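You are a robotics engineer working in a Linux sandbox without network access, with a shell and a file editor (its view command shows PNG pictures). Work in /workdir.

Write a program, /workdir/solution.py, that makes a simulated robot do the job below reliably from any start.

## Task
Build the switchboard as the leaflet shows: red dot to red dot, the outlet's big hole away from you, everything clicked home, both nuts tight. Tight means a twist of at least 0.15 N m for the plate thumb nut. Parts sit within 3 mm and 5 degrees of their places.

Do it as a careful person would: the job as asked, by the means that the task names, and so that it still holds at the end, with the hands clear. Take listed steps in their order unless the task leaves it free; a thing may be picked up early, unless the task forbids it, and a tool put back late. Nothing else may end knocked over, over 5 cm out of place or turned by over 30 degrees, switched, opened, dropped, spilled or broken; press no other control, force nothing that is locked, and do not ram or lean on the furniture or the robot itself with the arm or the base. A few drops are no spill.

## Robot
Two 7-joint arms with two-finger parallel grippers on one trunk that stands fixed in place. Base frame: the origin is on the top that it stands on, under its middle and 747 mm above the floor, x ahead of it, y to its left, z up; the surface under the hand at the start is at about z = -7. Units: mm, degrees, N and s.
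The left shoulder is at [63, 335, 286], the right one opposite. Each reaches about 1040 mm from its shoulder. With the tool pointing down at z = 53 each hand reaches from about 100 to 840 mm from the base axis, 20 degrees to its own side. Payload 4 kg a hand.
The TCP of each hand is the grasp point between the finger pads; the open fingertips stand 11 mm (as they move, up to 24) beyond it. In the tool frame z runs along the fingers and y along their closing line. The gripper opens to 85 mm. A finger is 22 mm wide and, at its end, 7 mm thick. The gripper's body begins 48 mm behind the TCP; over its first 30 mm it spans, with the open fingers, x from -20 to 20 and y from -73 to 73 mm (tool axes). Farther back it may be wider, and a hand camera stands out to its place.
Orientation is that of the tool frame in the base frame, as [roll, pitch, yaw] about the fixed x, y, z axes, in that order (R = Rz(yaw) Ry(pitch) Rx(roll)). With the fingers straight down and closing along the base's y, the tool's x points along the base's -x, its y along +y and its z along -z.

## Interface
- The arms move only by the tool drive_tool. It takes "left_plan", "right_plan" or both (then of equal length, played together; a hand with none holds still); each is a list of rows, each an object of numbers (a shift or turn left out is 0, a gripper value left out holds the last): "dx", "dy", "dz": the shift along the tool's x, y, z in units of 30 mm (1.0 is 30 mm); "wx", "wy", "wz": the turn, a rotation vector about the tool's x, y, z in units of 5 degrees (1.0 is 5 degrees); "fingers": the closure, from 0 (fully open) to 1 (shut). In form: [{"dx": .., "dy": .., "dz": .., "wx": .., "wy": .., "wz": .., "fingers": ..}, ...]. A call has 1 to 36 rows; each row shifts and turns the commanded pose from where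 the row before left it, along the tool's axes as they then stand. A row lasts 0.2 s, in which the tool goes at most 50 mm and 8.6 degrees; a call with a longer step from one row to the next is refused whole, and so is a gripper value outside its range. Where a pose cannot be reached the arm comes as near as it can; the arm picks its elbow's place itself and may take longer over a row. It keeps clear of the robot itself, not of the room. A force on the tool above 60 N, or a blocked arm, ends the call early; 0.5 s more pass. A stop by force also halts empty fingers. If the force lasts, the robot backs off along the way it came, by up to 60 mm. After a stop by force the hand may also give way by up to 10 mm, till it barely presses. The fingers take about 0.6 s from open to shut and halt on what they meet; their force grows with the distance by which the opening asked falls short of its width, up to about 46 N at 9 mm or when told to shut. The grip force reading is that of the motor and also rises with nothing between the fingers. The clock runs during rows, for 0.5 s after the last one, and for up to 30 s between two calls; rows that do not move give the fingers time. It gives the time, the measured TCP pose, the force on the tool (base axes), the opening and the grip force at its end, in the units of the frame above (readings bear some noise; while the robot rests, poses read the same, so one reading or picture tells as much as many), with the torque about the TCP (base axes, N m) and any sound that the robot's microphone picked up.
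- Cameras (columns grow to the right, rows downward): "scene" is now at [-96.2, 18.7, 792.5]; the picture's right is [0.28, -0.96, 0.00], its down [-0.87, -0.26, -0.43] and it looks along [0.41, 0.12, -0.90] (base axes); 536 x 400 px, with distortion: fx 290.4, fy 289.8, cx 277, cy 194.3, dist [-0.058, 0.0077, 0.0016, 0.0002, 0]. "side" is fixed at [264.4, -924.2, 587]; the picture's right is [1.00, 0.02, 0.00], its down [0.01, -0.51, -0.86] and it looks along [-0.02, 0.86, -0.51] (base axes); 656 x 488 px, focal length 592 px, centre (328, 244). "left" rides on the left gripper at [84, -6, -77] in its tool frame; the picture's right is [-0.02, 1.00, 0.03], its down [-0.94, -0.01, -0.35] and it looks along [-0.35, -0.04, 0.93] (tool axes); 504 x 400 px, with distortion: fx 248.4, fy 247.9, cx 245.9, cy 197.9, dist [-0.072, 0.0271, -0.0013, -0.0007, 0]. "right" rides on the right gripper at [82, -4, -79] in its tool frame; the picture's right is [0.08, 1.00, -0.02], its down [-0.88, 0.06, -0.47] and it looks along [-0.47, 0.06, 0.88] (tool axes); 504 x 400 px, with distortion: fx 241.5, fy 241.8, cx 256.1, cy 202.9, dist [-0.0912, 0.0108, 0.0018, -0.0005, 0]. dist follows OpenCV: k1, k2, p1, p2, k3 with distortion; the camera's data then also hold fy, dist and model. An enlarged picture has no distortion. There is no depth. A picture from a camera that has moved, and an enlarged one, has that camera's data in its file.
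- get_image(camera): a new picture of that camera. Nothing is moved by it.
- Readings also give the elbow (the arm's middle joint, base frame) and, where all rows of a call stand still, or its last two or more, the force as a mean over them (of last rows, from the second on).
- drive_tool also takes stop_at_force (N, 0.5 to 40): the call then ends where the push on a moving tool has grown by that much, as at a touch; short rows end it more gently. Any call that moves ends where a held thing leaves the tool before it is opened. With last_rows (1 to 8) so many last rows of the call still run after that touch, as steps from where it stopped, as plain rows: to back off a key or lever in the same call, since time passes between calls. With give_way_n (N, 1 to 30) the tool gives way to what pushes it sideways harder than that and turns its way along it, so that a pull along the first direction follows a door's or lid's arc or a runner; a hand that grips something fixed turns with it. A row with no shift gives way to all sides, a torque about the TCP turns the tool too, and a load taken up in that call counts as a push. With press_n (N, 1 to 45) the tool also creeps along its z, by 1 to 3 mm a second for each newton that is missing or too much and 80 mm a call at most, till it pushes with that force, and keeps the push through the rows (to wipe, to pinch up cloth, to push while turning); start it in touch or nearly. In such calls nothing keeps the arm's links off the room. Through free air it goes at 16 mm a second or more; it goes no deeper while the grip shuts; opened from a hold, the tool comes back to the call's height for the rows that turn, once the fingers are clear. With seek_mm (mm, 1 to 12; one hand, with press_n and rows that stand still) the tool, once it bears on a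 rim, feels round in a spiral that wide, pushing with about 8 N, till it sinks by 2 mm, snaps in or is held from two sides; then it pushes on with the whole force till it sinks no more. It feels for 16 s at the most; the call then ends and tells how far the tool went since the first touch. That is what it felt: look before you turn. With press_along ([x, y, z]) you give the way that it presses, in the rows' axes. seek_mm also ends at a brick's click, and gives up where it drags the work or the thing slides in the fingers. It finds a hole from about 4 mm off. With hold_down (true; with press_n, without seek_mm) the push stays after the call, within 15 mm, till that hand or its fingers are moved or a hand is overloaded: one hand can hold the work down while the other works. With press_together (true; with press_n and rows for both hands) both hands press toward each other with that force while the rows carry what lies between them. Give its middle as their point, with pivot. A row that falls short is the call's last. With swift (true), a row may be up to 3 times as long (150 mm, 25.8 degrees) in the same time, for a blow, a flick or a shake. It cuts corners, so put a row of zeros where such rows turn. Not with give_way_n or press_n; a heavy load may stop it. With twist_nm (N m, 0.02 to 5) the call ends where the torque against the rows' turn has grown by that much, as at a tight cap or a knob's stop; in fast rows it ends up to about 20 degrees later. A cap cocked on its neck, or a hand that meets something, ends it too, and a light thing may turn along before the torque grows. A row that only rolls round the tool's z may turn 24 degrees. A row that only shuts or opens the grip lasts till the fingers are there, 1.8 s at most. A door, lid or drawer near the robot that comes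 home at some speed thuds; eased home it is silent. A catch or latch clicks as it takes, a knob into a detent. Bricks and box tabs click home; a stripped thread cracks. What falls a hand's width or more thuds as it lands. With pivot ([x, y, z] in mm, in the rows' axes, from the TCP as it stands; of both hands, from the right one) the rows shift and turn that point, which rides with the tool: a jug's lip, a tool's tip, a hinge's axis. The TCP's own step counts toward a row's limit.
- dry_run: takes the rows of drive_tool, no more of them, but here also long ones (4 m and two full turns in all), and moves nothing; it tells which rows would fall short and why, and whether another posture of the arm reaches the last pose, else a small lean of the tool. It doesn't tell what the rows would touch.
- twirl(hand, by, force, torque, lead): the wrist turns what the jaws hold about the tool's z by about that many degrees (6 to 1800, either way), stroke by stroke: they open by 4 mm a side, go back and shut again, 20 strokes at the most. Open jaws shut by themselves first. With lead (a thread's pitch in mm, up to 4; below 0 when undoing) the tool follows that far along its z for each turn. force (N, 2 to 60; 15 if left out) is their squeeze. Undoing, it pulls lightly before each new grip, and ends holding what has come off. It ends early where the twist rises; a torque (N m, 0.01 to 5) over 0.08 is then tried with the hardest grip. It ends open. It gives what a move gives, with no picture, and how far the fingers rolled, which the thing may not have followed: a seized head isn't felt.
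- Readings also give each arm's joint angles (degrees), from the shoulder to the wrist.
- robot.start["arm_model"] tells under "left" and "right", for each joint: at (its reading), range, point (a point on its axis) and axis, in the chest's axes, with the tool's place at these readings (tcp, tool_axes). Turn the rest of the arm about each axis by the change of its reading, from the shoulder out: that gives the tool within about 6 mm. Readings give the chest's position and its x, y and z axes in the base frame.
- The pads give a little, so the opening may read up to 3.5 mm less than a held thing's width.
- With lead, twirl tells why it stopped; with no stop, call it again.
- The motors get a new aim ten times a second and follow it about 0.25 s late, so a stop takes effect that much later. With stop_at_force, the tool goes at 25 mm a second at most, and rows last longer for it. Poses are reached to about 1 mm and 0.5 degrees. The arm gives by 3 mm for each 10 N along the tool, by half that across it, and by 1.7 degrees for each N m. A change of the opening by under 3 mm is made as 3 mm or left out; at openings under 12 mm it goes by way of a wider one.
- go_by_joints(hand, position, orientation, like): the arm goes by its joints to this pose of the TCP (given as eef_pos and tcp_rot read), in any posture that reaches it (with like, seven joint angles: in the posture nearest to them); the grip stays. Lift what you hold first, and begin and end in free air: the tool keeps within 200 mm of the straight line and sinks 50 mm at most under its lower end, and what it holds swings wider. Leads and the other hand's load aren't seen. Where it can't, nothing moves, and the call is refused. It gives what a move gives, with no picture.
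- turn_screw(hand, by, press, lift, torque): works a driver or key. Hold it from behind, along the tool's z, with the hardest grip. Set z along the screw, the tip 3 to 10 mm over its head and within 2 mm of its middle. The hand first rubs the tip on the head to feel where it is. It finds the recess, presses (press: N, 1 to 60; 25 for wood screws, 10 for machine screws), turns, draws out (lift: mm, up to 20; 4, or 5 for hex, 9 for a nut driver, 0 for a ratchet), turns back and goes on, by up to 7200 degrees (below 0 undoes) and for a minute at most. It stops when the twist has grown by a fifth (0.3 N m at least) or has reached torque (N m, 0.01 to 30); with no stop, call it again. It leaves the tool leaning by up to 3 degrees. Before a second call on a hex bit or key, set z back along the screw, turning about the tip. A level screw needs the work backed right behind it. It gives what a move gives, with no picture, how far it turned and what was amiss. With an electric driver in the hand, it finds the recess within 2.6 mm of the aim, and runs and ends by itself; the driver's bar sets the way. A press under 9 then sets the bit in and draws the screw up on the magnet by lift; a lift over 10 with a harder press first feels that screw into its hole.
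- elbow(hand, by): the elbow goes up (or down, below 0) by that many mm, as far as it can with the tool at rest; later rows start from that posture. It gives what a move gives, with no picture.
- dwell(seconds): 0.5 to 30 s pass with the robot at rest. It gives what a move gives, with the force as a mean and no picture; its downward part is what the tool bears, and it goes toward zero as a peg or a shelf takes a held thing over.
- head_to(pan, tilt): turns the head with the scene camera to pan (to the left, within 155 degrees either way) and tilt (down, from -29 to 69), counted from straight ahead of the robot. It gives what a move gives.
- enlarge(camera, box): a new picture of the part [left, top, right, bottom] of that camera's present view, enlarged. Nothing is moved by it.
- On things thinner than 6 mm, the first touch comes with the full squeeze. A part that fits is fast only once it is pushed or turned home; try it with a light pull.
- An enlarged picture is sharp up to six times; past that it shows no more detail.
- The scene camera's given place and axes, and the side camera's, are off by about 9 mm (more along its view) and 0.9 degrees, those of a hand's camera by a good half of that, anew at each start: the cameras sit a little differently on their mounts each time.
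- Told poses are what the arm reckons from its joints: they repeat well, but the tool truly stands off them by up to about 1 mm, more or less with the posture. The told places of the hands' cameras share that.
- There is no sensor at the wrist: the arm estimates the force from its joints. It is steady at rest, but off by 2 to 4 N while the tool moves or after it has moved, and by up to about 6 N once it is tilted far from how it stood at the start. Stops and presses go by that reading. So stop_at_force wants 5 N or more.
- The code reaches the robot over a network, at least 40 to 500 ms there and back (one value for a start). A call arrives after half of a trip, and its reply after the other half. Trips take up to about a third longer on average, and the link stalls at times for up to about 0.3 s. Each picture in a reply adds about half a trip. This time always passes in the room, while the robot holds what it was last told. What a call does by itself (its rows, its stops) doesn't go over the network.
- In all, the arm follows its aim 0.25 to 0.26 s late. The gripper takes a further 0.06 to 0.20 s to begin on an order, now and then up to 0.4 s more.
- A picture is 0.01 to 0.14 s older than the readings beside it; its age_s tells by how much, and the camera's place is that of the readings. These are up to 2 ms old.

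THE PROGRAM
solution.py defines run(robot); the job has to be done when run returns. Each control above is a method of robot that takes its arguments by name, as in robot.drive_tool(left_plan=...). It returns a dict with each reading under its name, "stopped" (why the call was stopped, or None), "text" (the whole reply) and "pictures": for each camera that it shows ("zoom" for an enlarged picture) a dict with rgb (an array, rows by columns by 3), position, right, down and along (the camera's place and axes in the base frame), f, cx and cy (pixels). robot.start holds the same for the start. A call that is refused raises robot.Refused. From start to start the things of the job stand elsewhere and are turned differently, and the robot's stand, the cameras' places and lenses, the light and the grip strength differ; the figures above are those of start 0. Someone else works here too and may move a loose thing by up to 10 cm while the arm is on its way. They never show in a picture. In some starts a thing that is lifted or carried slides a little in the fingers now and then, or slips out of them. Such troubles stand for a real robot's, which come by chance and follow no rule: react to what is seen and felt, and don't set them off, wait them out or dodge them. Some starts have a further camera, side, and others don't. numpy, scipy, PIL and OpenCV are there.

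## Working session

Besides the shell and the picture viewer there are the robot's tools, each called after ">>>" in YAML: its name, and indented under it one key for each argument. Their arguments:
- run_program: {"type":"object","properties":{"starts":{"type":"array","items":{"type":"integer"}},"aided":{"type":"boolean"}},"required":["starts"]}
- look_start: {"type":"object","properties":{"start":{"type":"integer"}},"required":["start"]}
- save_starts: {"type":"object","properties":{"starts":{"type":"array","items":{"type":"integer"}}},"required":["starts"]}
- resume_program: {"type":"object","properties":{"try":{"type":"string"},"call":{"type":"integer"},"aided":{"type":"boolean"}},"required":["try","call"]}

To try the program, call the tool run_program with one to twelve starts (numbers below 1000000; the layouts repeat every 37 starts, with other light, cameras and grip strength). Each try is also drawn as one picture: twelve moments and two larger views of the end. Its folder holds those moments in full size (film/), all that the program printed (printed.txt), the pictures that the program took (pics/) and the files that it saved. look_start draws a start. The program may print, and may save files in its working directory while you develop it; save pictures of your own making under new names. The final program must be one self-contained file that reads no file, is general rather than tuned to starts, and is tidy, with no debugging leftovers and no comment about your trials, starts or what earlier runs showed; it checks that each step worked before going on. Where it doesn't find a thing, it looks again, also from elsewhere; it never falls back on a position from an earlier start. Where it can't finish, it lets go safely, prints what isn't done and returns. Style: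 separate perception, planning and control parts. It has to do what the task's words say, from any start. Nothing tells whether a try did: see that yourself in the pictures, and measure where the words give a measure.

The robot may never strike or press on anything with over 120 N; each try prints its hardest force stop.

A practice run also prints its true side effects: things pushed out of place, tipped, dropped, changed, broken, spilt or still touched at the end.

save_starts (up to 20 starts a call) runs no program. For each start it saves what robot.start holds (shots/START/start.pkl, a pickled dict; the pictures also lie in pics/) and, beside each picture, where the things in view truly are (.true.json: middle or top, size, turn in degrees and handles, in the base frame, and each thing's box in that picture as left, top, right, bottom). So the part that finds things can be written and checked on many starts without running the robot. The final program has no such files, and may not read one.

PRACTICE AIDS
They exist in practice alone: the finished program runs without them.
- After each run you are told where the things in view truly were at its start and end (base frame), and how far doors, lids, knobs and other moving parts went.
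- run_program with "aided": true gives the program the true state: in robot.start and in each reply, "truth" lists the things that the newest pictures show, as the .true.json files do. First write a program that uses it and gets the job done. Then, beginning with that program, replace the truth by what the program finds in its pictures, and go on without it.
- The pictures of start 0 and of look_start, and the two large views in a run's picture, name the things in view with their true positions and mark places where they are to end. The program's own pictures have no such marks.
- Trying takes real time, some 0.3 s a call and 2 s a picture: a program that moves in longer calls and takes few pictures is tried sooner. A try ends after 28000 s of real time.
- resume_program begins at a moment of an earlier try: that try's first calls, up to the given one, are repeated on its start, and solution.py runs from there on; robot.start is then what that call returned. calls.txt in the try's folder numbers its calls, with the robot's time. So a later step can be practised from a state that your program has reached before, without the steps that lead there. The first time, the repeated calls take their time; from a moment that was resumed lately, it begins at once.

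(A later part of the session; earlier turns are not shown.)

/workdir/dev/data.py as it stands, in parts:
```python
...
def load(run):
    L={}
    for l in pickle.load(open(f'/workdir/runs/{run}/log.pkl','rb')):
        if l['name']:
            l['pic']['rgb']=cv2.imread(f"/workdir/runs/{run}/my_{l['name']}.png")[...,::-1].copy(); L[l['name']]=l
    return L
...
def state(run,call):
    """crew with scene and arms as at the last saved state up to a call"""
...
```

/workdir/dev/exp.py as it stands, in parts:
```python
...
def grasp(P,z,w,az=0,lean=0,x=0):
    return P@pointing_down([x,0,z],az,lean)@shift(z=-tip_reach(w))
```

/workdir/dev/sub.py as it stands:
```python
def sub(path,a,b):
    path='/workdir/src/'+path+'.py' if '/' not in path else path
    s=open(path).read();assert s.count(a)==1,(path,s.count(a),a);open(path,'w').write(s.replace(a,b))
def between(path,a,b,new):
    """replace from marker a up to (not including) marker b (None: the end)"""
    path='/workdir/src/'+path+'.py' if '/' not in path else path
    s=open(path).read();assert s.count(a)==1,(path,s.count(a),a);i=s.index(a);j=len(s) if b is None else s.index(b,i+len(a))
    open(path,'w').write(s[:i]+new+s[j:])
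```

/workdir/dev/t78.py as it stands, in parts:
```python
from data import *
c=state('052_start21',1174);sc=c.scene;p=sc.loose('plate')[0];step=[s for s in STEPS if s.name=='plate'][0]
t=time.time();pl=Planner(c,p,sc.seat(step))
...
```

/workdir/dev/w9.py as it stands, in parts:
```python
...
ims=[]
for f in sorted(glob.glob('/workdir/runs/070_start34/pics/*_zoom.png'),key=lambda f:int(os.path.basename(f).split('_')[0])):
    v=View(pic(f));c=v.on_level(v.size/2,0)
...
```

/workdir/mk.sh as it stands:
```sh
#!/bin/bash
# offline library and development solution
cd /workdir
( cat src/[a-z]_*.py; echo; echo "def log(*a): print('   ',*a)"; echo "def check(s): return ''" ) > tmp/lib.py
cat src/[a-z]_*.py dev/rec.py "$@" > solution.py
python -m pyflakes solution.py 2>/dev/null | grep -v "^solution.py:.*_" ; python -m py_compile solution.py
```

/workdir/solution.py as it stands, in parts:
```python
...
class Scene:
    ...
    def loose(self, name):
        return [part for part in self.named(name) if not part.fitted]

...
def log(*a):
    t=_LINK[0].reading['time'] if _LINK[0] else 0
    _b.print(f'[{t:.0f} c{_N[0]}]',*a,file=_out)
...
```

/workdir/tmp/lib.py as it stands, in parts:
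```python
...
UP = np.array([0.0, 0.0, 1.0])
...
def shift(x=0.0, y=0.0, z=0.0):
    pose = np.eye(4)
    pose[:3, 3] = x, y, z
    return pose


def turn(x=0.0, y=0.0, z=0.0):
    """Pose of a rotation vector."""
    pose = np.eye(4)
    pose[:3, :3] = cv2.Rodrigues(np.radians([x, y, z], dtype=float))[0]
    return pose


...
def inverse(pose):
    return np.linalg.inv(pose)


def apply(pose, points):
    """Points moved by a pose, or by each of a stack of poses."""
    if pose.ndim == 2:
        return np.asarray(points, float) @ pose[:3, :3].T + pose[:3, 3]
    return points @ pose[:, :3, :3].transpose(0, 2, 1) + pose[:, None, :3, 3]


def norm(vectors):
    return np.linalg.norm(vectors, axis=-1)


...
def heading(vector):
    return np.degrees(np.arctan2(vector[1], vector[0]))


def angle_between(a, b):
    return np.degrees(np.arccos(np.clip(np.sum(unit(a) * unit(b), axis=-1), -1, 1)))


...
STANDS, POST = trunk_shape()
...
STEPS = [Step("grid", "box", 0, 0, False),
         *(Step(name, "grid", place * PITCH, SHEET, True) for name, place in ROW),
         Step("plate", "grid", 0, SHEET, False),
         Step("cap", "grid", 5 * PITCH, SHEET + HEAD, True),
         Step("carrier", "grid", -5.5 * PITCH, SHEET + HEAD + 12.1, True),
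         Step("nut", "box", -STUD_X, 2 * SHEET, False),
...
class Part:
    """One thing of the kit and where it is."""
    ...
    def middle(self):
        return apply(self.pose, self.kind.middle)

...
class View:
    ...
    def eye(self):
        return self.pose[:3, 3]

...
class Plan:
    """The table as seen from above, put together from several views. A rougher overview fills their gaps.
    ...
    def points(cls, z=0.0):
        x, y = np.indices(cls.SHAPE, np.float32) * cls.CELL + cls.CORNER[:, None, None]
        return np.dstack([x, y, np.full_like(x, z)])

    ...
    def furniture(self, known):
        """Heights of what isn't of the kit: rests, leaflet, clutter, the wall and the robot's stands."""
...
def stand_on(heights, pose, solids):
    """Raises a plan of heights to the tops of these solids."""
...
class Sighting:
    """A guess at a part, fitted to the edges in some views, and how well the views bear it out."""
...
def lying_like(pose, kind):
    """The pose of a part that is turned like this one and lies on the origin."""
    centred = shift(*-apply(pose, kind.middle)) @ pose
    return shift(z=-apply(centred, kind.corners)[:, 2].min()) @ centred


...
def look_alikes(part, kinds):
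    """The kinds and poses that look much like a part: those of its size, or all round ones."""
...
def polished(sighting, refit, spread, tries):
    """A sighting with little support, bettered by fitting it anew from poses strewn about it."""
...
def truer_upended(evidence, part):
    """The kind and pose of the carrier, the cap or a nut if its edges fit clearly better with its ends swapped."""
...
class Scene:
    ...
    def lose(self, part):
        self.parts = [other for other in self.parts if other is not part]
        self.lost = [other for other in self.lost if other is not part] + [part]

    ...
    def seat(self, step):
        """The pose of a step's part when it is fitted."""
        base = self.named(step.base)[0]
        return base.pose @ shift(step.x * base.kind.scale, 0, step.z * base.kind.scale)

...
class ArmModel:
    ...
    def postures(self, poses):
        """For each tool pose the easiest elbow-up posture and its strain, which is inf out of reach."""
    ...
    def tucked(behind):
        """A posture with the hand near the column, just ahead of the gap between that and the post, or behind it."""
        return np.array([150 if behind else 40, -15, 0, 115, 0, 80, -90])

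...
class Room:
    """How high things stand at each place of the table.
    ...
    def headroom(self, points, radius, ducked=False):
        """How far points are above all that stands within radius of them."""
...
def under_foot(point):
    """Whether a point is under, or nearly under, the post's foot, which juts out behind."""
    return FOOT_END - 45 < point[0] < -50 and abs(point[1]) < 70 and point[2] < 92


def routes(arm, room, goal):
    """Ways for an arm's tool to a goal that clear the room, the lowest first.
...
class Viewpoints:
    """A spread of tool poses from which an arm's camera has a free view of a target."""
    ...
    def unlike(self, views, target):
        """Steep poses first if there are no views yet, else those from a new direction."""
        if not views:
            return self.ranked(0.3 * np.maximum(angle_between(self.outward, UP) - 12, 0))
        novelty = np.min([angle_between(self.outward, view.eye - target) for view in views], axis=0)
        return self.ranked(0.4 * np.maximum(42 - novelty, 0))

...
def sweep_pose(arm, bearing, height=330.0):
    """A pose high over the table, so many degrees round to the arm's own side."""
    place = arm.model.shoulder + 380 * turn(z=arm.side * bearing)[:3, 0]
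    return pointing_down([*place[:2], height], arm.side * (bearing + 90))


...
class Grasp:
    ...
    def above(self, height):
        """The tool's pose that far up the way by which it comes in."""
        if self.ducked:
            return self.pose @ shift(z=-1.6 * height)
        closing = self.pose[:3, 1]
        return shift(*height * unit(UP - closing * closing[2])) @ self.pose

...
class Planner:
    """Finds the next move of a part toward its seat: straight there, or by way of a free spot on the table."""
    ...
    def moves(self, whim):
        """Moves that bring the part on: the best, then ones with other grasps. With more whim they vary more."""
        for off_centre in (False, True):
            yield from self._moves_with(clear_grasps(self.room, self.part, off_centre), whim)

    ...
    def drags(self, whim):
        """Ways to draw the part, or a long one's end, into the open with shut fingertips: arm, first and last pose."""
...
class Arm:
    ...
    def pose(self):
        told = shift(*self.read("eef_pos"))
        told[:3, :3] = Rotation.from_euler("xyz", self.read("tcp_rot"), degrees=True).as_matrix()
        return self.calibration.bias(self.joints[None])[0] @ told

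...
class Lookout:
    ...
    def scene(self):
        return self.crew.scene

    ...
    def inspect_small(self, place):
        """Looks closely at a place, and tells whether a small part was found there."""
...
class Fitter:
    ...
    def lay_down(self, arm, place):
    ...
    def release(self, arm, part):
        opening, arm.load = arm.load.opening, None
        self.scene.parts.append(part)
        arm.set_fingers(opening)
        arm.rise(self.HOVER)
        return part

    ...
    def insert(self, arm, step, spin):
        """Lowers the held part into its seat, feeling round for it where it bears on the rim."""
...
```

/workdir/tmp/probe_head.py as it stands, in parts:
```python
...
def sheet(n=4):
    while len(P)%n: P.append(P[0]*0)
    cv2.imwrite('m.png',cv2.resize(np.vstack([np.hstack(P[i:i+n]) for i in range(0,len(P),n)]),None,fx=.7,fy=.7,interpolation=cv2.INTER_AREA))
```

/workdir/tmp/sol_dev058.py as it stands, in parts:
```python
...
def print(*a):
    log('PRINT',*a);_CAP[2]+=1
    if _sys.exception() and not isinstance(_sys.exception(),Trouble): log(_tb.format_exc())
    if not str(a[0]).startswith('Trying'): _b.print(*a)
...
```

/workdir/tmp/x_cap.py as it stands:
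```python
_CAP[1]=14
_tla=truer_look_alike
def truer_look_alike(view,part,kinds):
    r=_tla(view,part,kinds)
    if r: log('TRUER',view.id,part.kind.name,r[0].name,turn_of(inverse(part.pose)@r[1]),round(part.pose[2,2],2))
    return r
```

```bash
cd /workdir && export OMP_NUM_THREADS=1 && python - <<'E'
import sys; sys.path.insert(0,'dev')
from sub import sub,between
sub('g_recognise','''        slack = (3, 3, 0.5, 5, 5, 6) if kind.turns else (3, 3, 0.5, 0.1, 0.1, 6)
        as_thought, upended = (Sighting([evidence], *guess, slack) for guess in look_alikes(part, [kind]))
        return (kind, upended.pose) if upended.support > max(as_thought.support + 0.08, 0.88) else None
''','''        return truer_upended(evidence, part)
''')
sub('g_recognise','''def truer_look_alike(view''','''def truer_upended(evidence, part):
    """The kind and pose of the carrier, the cap or a nut if its edges fit clearly better with its ends swapped."""
    def sighting(kind, pose):
        tilt = 5 if kind.turns else 0.1
        return Sighting([evidence], kind, pose, (3, 3, 0.5, tilt, tilt, 6))

    as_thought, upended = (sighting(*guess) for guess in look_alikes(part, [part.kind]))
    if as_thought.support < 0.88:
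        spread = (3, 1, 3, 0, 12 * bool(part.kind.turns), 0)
        as_thought, upended = (polished(each, sighting, spread, 16) for each in (as_thought, upended))
    return (part.kind, upended.pose) if upended.support > max(as_thought.support + 0.07, 0.88) else None


def truer_look_alike(view''')
sub('r_handle','''        self.release(arm, Part(arm.load.kind, place))
''','''        return self.release(arm, Part(arm.load.kind, place))
''')
sub('r_handle','''                self.lay_down(arm, place)
                return
''','''                part = self.lay_down(arm, place)
                if not part.kind.long:
                    self.scene.lose(part)
                    self.lookout.inspect_small(np.append(part.middle[:2], self.scene.level))
                return
''')
sub('r_handle','''        """Lays the held part on a free spot, or leaves it where it is if it sits in its seat or is stuck."""''','''        """Lays the held part on a free spot and looks at it afresh, or leaves it if it is in its seat or stuck."""''')
E
./mk.sh tmp/x_cap.py; time python dev/w11.py | tr '\n' ' '
```

```text
043_start80 1154 ('carrier', 0) (('cap', -1), 'caught') 2 (('cap', -1), 'missed') 5 (('cap', -1), 'n') 7 (('cap', 0), 'caught') 2 (('cap', 0), 'lost') 3 (('cap', 0), 'n') 5 (('cap', 1), 'caught') 46 (('cap', 1), 'lost') 11 (('cap', 1), 'missed') 1 (('cap', 1), 'n') 58 (('carrier', -1), 'caught') 4 (('carrier', -1), 'lost') 1 (('carrier', -1), 'missed') 1 (('carrier', -1), 'n') 6 (('carrier', 0), 'alarm') 1 (('carrier', 0), 'caught') 72 (('carrier', 0), 'lost') 1 (('carrier', 0), 'missed') 28 (('carrier', 0), 'n') 101 (('carrier', 1), 'caught') 43 (('carrier', 1), 'lost') 1 (('carrier', 1), 'missed') 19 (('carrier', 1), 'n') 63 (('nut', -1), 'caught') 2 (('nut', -1), 'missed') 2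 (('nut', -1), 'n') 4 (('nut', 0), 'caught') 7 (('nut', 0), 'lost') 9 (('nut', 0), 'missed') 5 (('nut', 0), 'n') 21 (('nut', 1), 'caught') 10 (('nut', 1), 'lost') 109 (('nut', 1), 'missed') 10 (('nut', 1), 'n') 129 
real	3m48.150s
user	3m46.641s
sys	0m0.425s
```

```bash
cd /workdir && export OMP_NUM_THREADS=1 && grep "c11[5-9][0-9]\]\|c12[0-5][0-9]\]" runs/043_start80/out.txt | grep "PRINT\|confirm\|note\|move" | cut -c1-150 | head; cat > tmp/x_flip.py <<'E'
_restore0=_restore
def _restore(robot):
    r=_restore0(robot);sc=r[0].scene
    for n in('carrier','nut'):
        p=sc.loose(n)[0];p.pose=look_alikes(p,[p.kind])[1][1]
    return r
_COUNT=1
_tu=truer_upended;_K=[0]
def truer_upended(e,p):
    r=_tu(e,p);_K[0]+=1;log('UPENDED',bool(r))
    return r if _K[0]>2 else None
E
python dev/mkresume.py 071_start34 867 tmp/x_cap.py tmp/x_flip.py; grep -c _BLOB solution.py
```

```text
[2197 c1154] confirm [ 2. -0. -0.] [-0.2 -4.5  0.8] m 0.78 s 0.78 T [ 2.2  0.5 -3.4] tilt 61
[2216 c1165] move carrier right 11.7 [ 540.  -262.     4.6] lean 28 w 33 53 togo 0.0
[2228 c1170] confirm [-0.  -0.1  0. ] [-0.   0.   0.1] m 0.74 s 0.48 T [ 1.  -1.1 -0.4] tilt 82
[2228 c1170] PRINT Trying again: the carrier isn't where it was.
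[2259 c1192] note carrier [ 539.4 -261.6   -0.4] 83 m 0.77 s 0.99 T [ 0.4 -0.6 -0.4] tilt 82
[2259 c1192] move carrier right 9.2 [ 564.  -286.     4.6] lean 21 w 33 53 togo 0.0
[2268 c1196] confirm [-0.4 -0.1  0. ] [-0.1  0.  -0.3] m 0.80 s 1.00 T [-0.  -0.7 -0.4] tilt 82
[2278 c1202] PRINT Trying again: the carrier slipped in the right hand.
[2286 c1209] note carrier [ 538.2 -262.7    0.1] 80 m 0.75 s 0.90 T [0.2 0.3 0.1] tilt 82
[2286 c1209] move carrier right 15.9 [ 540.  -310.     4.6] lean 29 w 33 53 togo 0.0
2
```

>>> resume_program:
  try: "071_start34"
  call: 867
  aided: true

```text
start 34: the program ran to its end; ended at 2046 s after 249 calls; force stops 0; side effects: none; picture: runs/076_start34/film.png
truly, at the start (base frame, mm): module grid middle [404.0, -104.0, 5.0], turned -86.0 degrees; face plate middle [383.0, -534.0, 5.0], turned -91.0 degrees; fuse module middle [126.0, -241.0, 3.0], turned -154.0 degrees; indicator module middle [379.0, -846.0, 3.0], turned -17.0 degrees; outlet module middle [6.0, -738.0, 7.0], turned 176.0 degrees; switch module middle [486.0, -130.0, 3.0], turned 49.0 degrees; switch module middle [282.0, 194.0, 3.0], turned 56.0 degrees; switch module middle [264.0, -663.0, 3.0], turned -164.0 degrees; switch module middle [33.0, -239.0, 3.0], turned 16.0 degrees; switch module middle [99.0, 41.0, 3.0], turned -7.0 degrees; bell push module middle [215.0, -81.0, 3.0], turned -91.0 degrees; fan regulator module middle [96.0, -551.0, 13.0], turned -164.0 degrees; fuse carrier middle [466.0, -585.0, -1.0], turned 99.0 degrees; regulator cap middle [76.0, -411.0, 0.0], turned 65.0 degrees; plate thumb nut middle [174.0, -383.0, 0.0], turned 34.0 degrees; plate thumb nut middle [244.0, 3.0, 0.0], turned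 -143.0 degrees
truly, at the end (base frame, mm): module grid middle [261.0, -322.0, 44.0], turned -92.0 degrees; face plate middle [261.0, -322.0, 53.0], turned 88.0 degrees; fuse module middle [267.0, -184.0, 50.0], turned -92.0 degrees; indicator module middle [266.0, -209.0, 49.0], turned 88.0 degrees; outlet module middle [264.0, -247.0, 48.0], turned -92.0 degrees; switch module middle [263.0, -284.0, 50.0], turned -92.0 degrees; switch module middle [259.0, -385.0, 50.0], turned -92.0 degrees; switch module middle [262.0, -309.0, 50.0], turned -92.0 degrees; switch module middle [260.0, -359.0, 50.0], turned -92.0 degrees; switch module middle [261.0, -334.0, 50.0], turned -92.0 degrees; bell push module middle [258.0, -410.0, 50.0], turned -92.0 degrees; fan regulator module middle [256.0, -447.0, 53.0], turned -92.0 degrees; fuse carrier middle [267.0, -184.0, 76.0], turned 88.0 degrees; regulator cap middle [256.0, -447.0, 72.0], turned 40.0 degrees; plate thumb nut middle [174.0, -383.0, 0.0], turned 34.0 degrees; plate thumb nut middle [244.0, 3.0, 0.0], turned -143.0 degrees
```

```bash
cd /workdir && d=$(ls -d runs/*_start34 | tail -1); echo $d; grep "PRINT\|confirm\|note\|move \|UPENDED\|ACCEPT\|laid" $d/out.txt | cut -c1-150
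```

```text
runs/076_start34
[1577 c870] move carrier right 11.8 [ 492.  -550.     2.7] lean 28 w 33 53 togo 0.0
[1592 c874] confirm [ 0.3 -1.1  0. ] [-0.4 -0.3 -2. ] m 0.74 s 0.67 T [ 0.7 -0.6 -0.6] tilt 82
[1592 c874] UPENDED True
[1614 c886] laid [ 0.5 -0.5  0.4] [-0.7 -0.1 -0.8]
[1617 c888] move carrier right 3.2 final lean 0 w 33 53 togo 0.0
[1622 c892] confirm [-0.3 -0.6 -0. ] [-0.4 -0.4 -2.1] m 0.74 s 0.77 T [-0.3  0.4 -1.5] tilt 180
[1622 c892] UPENDED True
[1864 c1003] PRINT Trying again: the carrier isn't in its place.
[1892 c1025] note carrier [ 265.9 -184.7   75.9] 174 m 0.52 s 0.84 T [-0.1  0.3 -5.1] tilt 180
[1892 c1025] move carrier right 44.1 [274.8  98.4  -2.2] lean 28 w 33 53 togo 1.0
[1902 c1029] confirm [ 1.4 -7.7 -0. ] [-4.6 -1.2  1.4] m 0.32 s 0.56 T [ 1.3 -7.4 -5.1] tilt 180
[1902 c1029] PRINT Trying again: the carrier isn't where it was.
[1928 c1051] note carrier [ 266.6 -185.    77.2] 174 m 0.51 s 0.88 T [ 0.6  0.  -3.8] tilt 180
[1928 c1051] move carrier right 41.9 [274.8  98.4  -2.2] lean 28 w 33 53 togo 1.0
[1937 c1055] confirm [ 1.1 -6.9  0. ] [-13.8   1.6   1. ] m 0.35 s 0.56 T [ 1.6 -6.9 -3.8] tilt 180
[1937 c1055] PRINT Trying again: the carrier isn't where it was.
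[1943 c1062] note carrier [ 267.4 -186.2   81.1] 169 m 0.54 s 0.81 T [ 1.4 -1.2  0.1] tilt 180
[1943 c1062] move carrier right 40.1 [274.8  98.4  -2.2] lean 33 w 33 53 togo 1.0
[1952 c1066] confirm [0.  2.5 0. ] [ 0.8  0.1 -1.4] m 0.27 s 0.80 T [1.4 1.3 0.1] tilt 180
[1952 c1066] UPENDED False
[1973 c1077] laid [-0.6  0.2  7.5] [-2.2 -1.5  0.7]
[1975 c1079] move carrier right 9.9 [252.  122.    2.7] lean 28 w 33 53 togo 0.0
[1988 c1083] confirm [-2.5  2.1 -0. ] [-0.2  6.  -6.9] m 0.80 s 0.94 T [ 2.5  0.1 -1.2] tilt 82
[1988 c1083] UPENDED False
[2006 c1092] laid [ 0.1  0.1 -0.3] [-1.  -3.2  4.6]
[2009 c1094] move carrier right 6.1 final lean 11 w 33 53 togo 0.0
[2019 c1099] confirm [1.4 0.2 0. ] [-0.5 -0.1 -2.2] m 0.81 s 1.00 T [ 0.4  0.2 -1.5] tilt 0
[2019 c1099] UPENDED False
[2043 c1114] ACCEPT carrier
```

```bash
cd /workdir && export OMP_NUM_THREADS=1 && ./mk.sh tmp/x_cap.py && cat > dev/w12.py <<'E'
from data import *
seed=int(sys.argv[1]);N=int(sys.argv[2])
c=state('074_start35',776);sc=c.scene;rng=np.random.default_rng(seed)
P=Plan.points();near=(P[...,0]<200)&(np.abs(P[...,1])<330)&~sc.top
sc.furniture[near]=np.minimum(sc.furniture[near],sc.level);stand_on(sc.furniture,np.eye(4),STANDS)
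base=[p for p in sc.parts if p.kind.name in('box','grid','plate')]
for a in c.arms:
    a.aim=a.pose=sweep_pose(a,90 if a.side>0 else -2);a.joints=a.model.postures(a.aim[None])[0][0]
c.working=None;sc.parts=list(base);R0=Room(sc)
for n in range(N):
    name,face=[('switch',turn(y=90)),('switch',turn(y=-90)),('outlet',np.eye(4)),('nut',np.eye(4)),('carrier',turn(y=82))][n%5];k=sc.kinds[name]
    while True:
        xy=rng.uniform((-270,-260),(40,260));part=Part(k,shift(*xy,sc.level)@turn(z=rng.uniform(0,360))@lying_like(face,k))
        if R0.headroom(apply(part.pose,k.skin),30,True).min()>-1 and norm(xy-[60,0])<340: break
    sc.parts=base+[part];room=Room(sc);step=[s for s in STEPS if s.name==name][0]
    nv=[]
    for a in c.arms:
        V=Viewpoints(a,R0,np.append(xy,sc.level+12),(200,340));nv.append(sum(next(routes(a,room,p),None) is not None for p in V.unlike([],part.middle)[:12:4]))
    res='NONE';pl=Planner(c,part,sc.seat(step))
    for i,m in enumerate(pl.moves(0)):
        if next(routes(m.arm,room,m.grasp.above(55)),None) is None: res='NOROUTE';continue
        a=types.SimpleNamespace(**vars(m.arm));a.load=m.grasp;a.width=m.grasp.width;a.aim=shift(z=10)@m.grasp.pose
        while under_foot(a.aim[:3,3]): a.aim=a.aim@shift(z=-30)
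        a.aim=shift(z=15)@a.aim;a.joints=a.model.postures(a.aim[None])[0][0]
        back=len(list(routes(a,pl.room,shift(z=40)@m.place@inverse(m.grasp.within))))
        res=f'ok {i} {m.arm.name} {m.cost:.0f} lean {angle_between(m.grasp.pose[:3,2],-UP):.0f} back {back}';break
    else: res+=f' drags {len(list(pl.drags(0)))}'
    if not res.startswith('ok 0') or max(nv)<2 or res.endswith('back 0'): print(name,xy.round(),round(heading(part.pose[:3,1])),nv,res,flush=True)
print('done',N)
E
(timeout 560 python dev/w12.py 1 40 > tmp/c1.txt 2>&1 & timeout 560 python dev/w12.py 2 40 > tmp/c2.txt 2>&1; wait); cat tmp/c1.txt tmp/c2.txt
```

```text
outlet [-110. -200.] -46 [3, 3] ok 1 right 18 lean 21 back 2
switch [-247. -126.] 5 [3, 3] ok 5 right 38 lean 0 back 2
switch [-236. -154.] -168 [3, 3] ok 2 right 36 lean 11 back 2
outlet [-212.  -56.] 173 [3, 3] ok 5 right 15 lean 28 back 2
done 40
switch [-242.   52.] -8 [3, 3] ok 4 left 41 lean 0 back 2
switch [-165.   12.] 168 [2, 3] ok 5 right 55 lean 45 back 0
switch [-108. -256.] 143 [3, 3] ok 1 right 52 lean 21 back 2
switch [-205.  -31.] -161 [3, 3] ok 3 left 44 lean 21 back 2
done 40
```

```bash
cd /workdir && export OMP_NUM_THREADS=1 && python - <<'E'
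import sys; sys.path.insert(0,'dev')
from sub import sub,between
sub('l_room','''        detours = [[], [model.tucked(from_behind), model.tucked(to_behind)]]
''','''        gate = [model.tucked(from_behind), model.tucked(to_behind)]
        wide_out, wide_in = ([np.append(165, via[1:])] for via in (first, last))
        detours = [[], gate, wide_out * int(from_behind) + gate + wide_in * int(to_behind)]
''')
E
./mk.sh tmp/x_cap.py; (timeout 560 python dev/w12.py 1 40 > tmp/c1.txt 2>&1 & timeout 560 python dev/w12.py 2 40 > tmp/c2.txt 2>&1; wait); cat tmp/c1.txt tmp/c2.txt
```

```text
outlet [-110. -200.] -46 [3, 3] ok 1 right 18 lean 21 back 4
switch [-236. -154.] -168 [3, 3] ok 2 right 36 lean 11 back 4
done 40
switch [-165.   12.] 168 [3, 3] ok 5 right 55 lean 45 back 2
switch [-108. -256.] 143 [3, 3] ok 1 right 52 lean 21 back 4
done 40
```

```bash
cd /workdir && export OMP_NUM_THREADS=1 && cat > dev/w13.py <<'E'
from w1 import *
runs=['052_start21','052_start23','058_start57','058_start59','058_start61','058_start62','069_start63','069_start64','069_start65','069_start66','070_start30','070_start31','070_start32','070_start33','070_start34','070_start35','070_start36','070_start1001','070_start2004','070_start3008','070_start4012']
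ims=[]
for r in runs:
    a,b=(cv2.imread(f'/workdir/runs/{r}/pics/00{i}_scene.png') for i in (2,4))
    im=np.hstack([a,b]);cv2.putText(im,str(int(r.split('start')[1])%37),(5,50),0,1.8,(0,255,255),4);ims.append(im)
sheet(ims,3,scale=0.5)
E
python dev/w13.py
```

```text
(no output)
```

View /workdir/tmp/m.png

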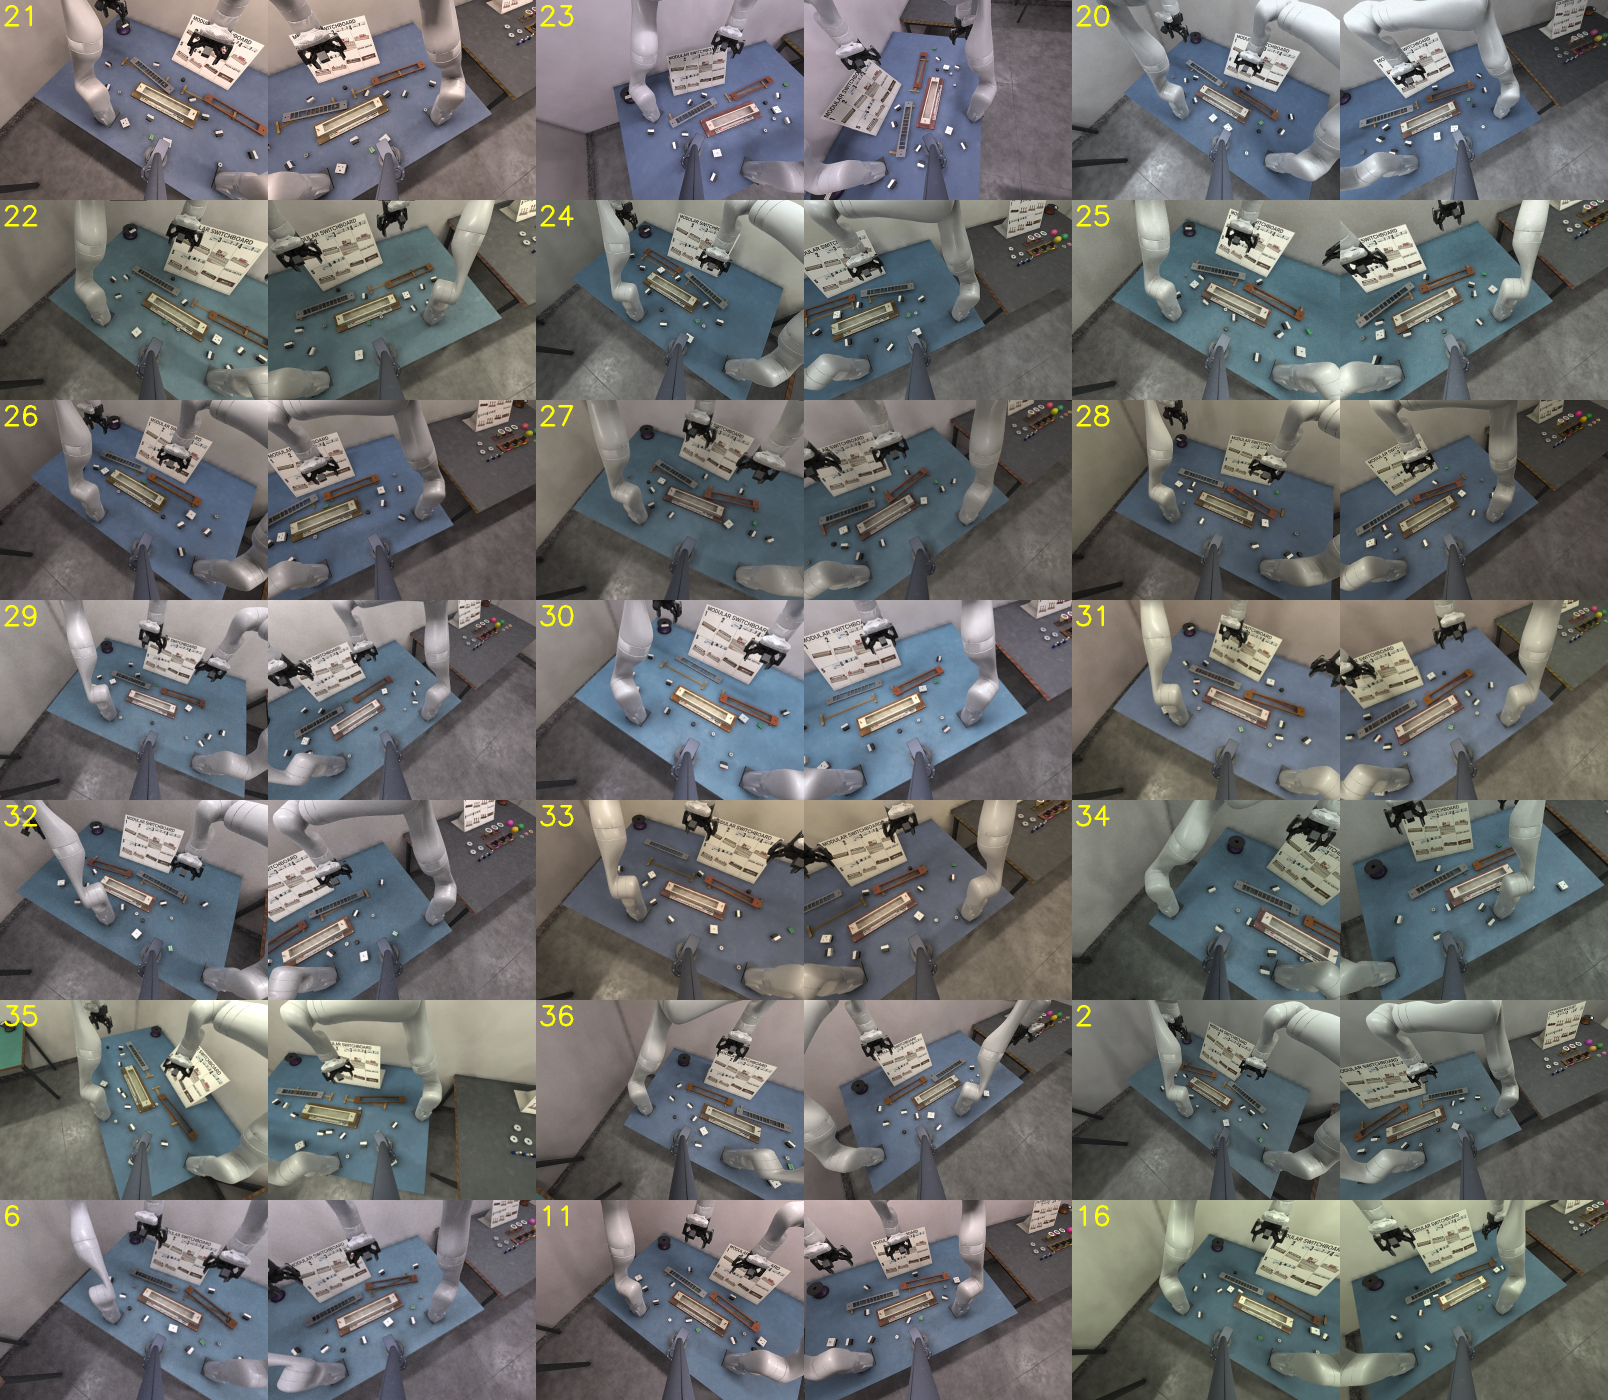

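```bash
cd /workdir && ls src && cp -r src tmp/src_077 && cat final.sh && ./final.sh && wc -l solution.py && awk 'length>120' solution.py | head && python dev/unused.py solution.py
```

```text
a_head.py
b_solid.py
c_view.py
d_calib.py
e_fit.py
f_survey.py
g_recognise.py
h_scene.py
k_kin.py
l_room.py
n_plan.py
p_arm.py
q_look.py
r_handle.py
s_job.py
#!/bin/bash
# the finished program: src without its log lines
cd /workdir
cat src/[a-z]_*.py | grep -v "^ *log(" > ${1:-solution.py}
python -m py_compile ${1:-solution.py}
2824 solution.py
def run 2809
undefined set()
```

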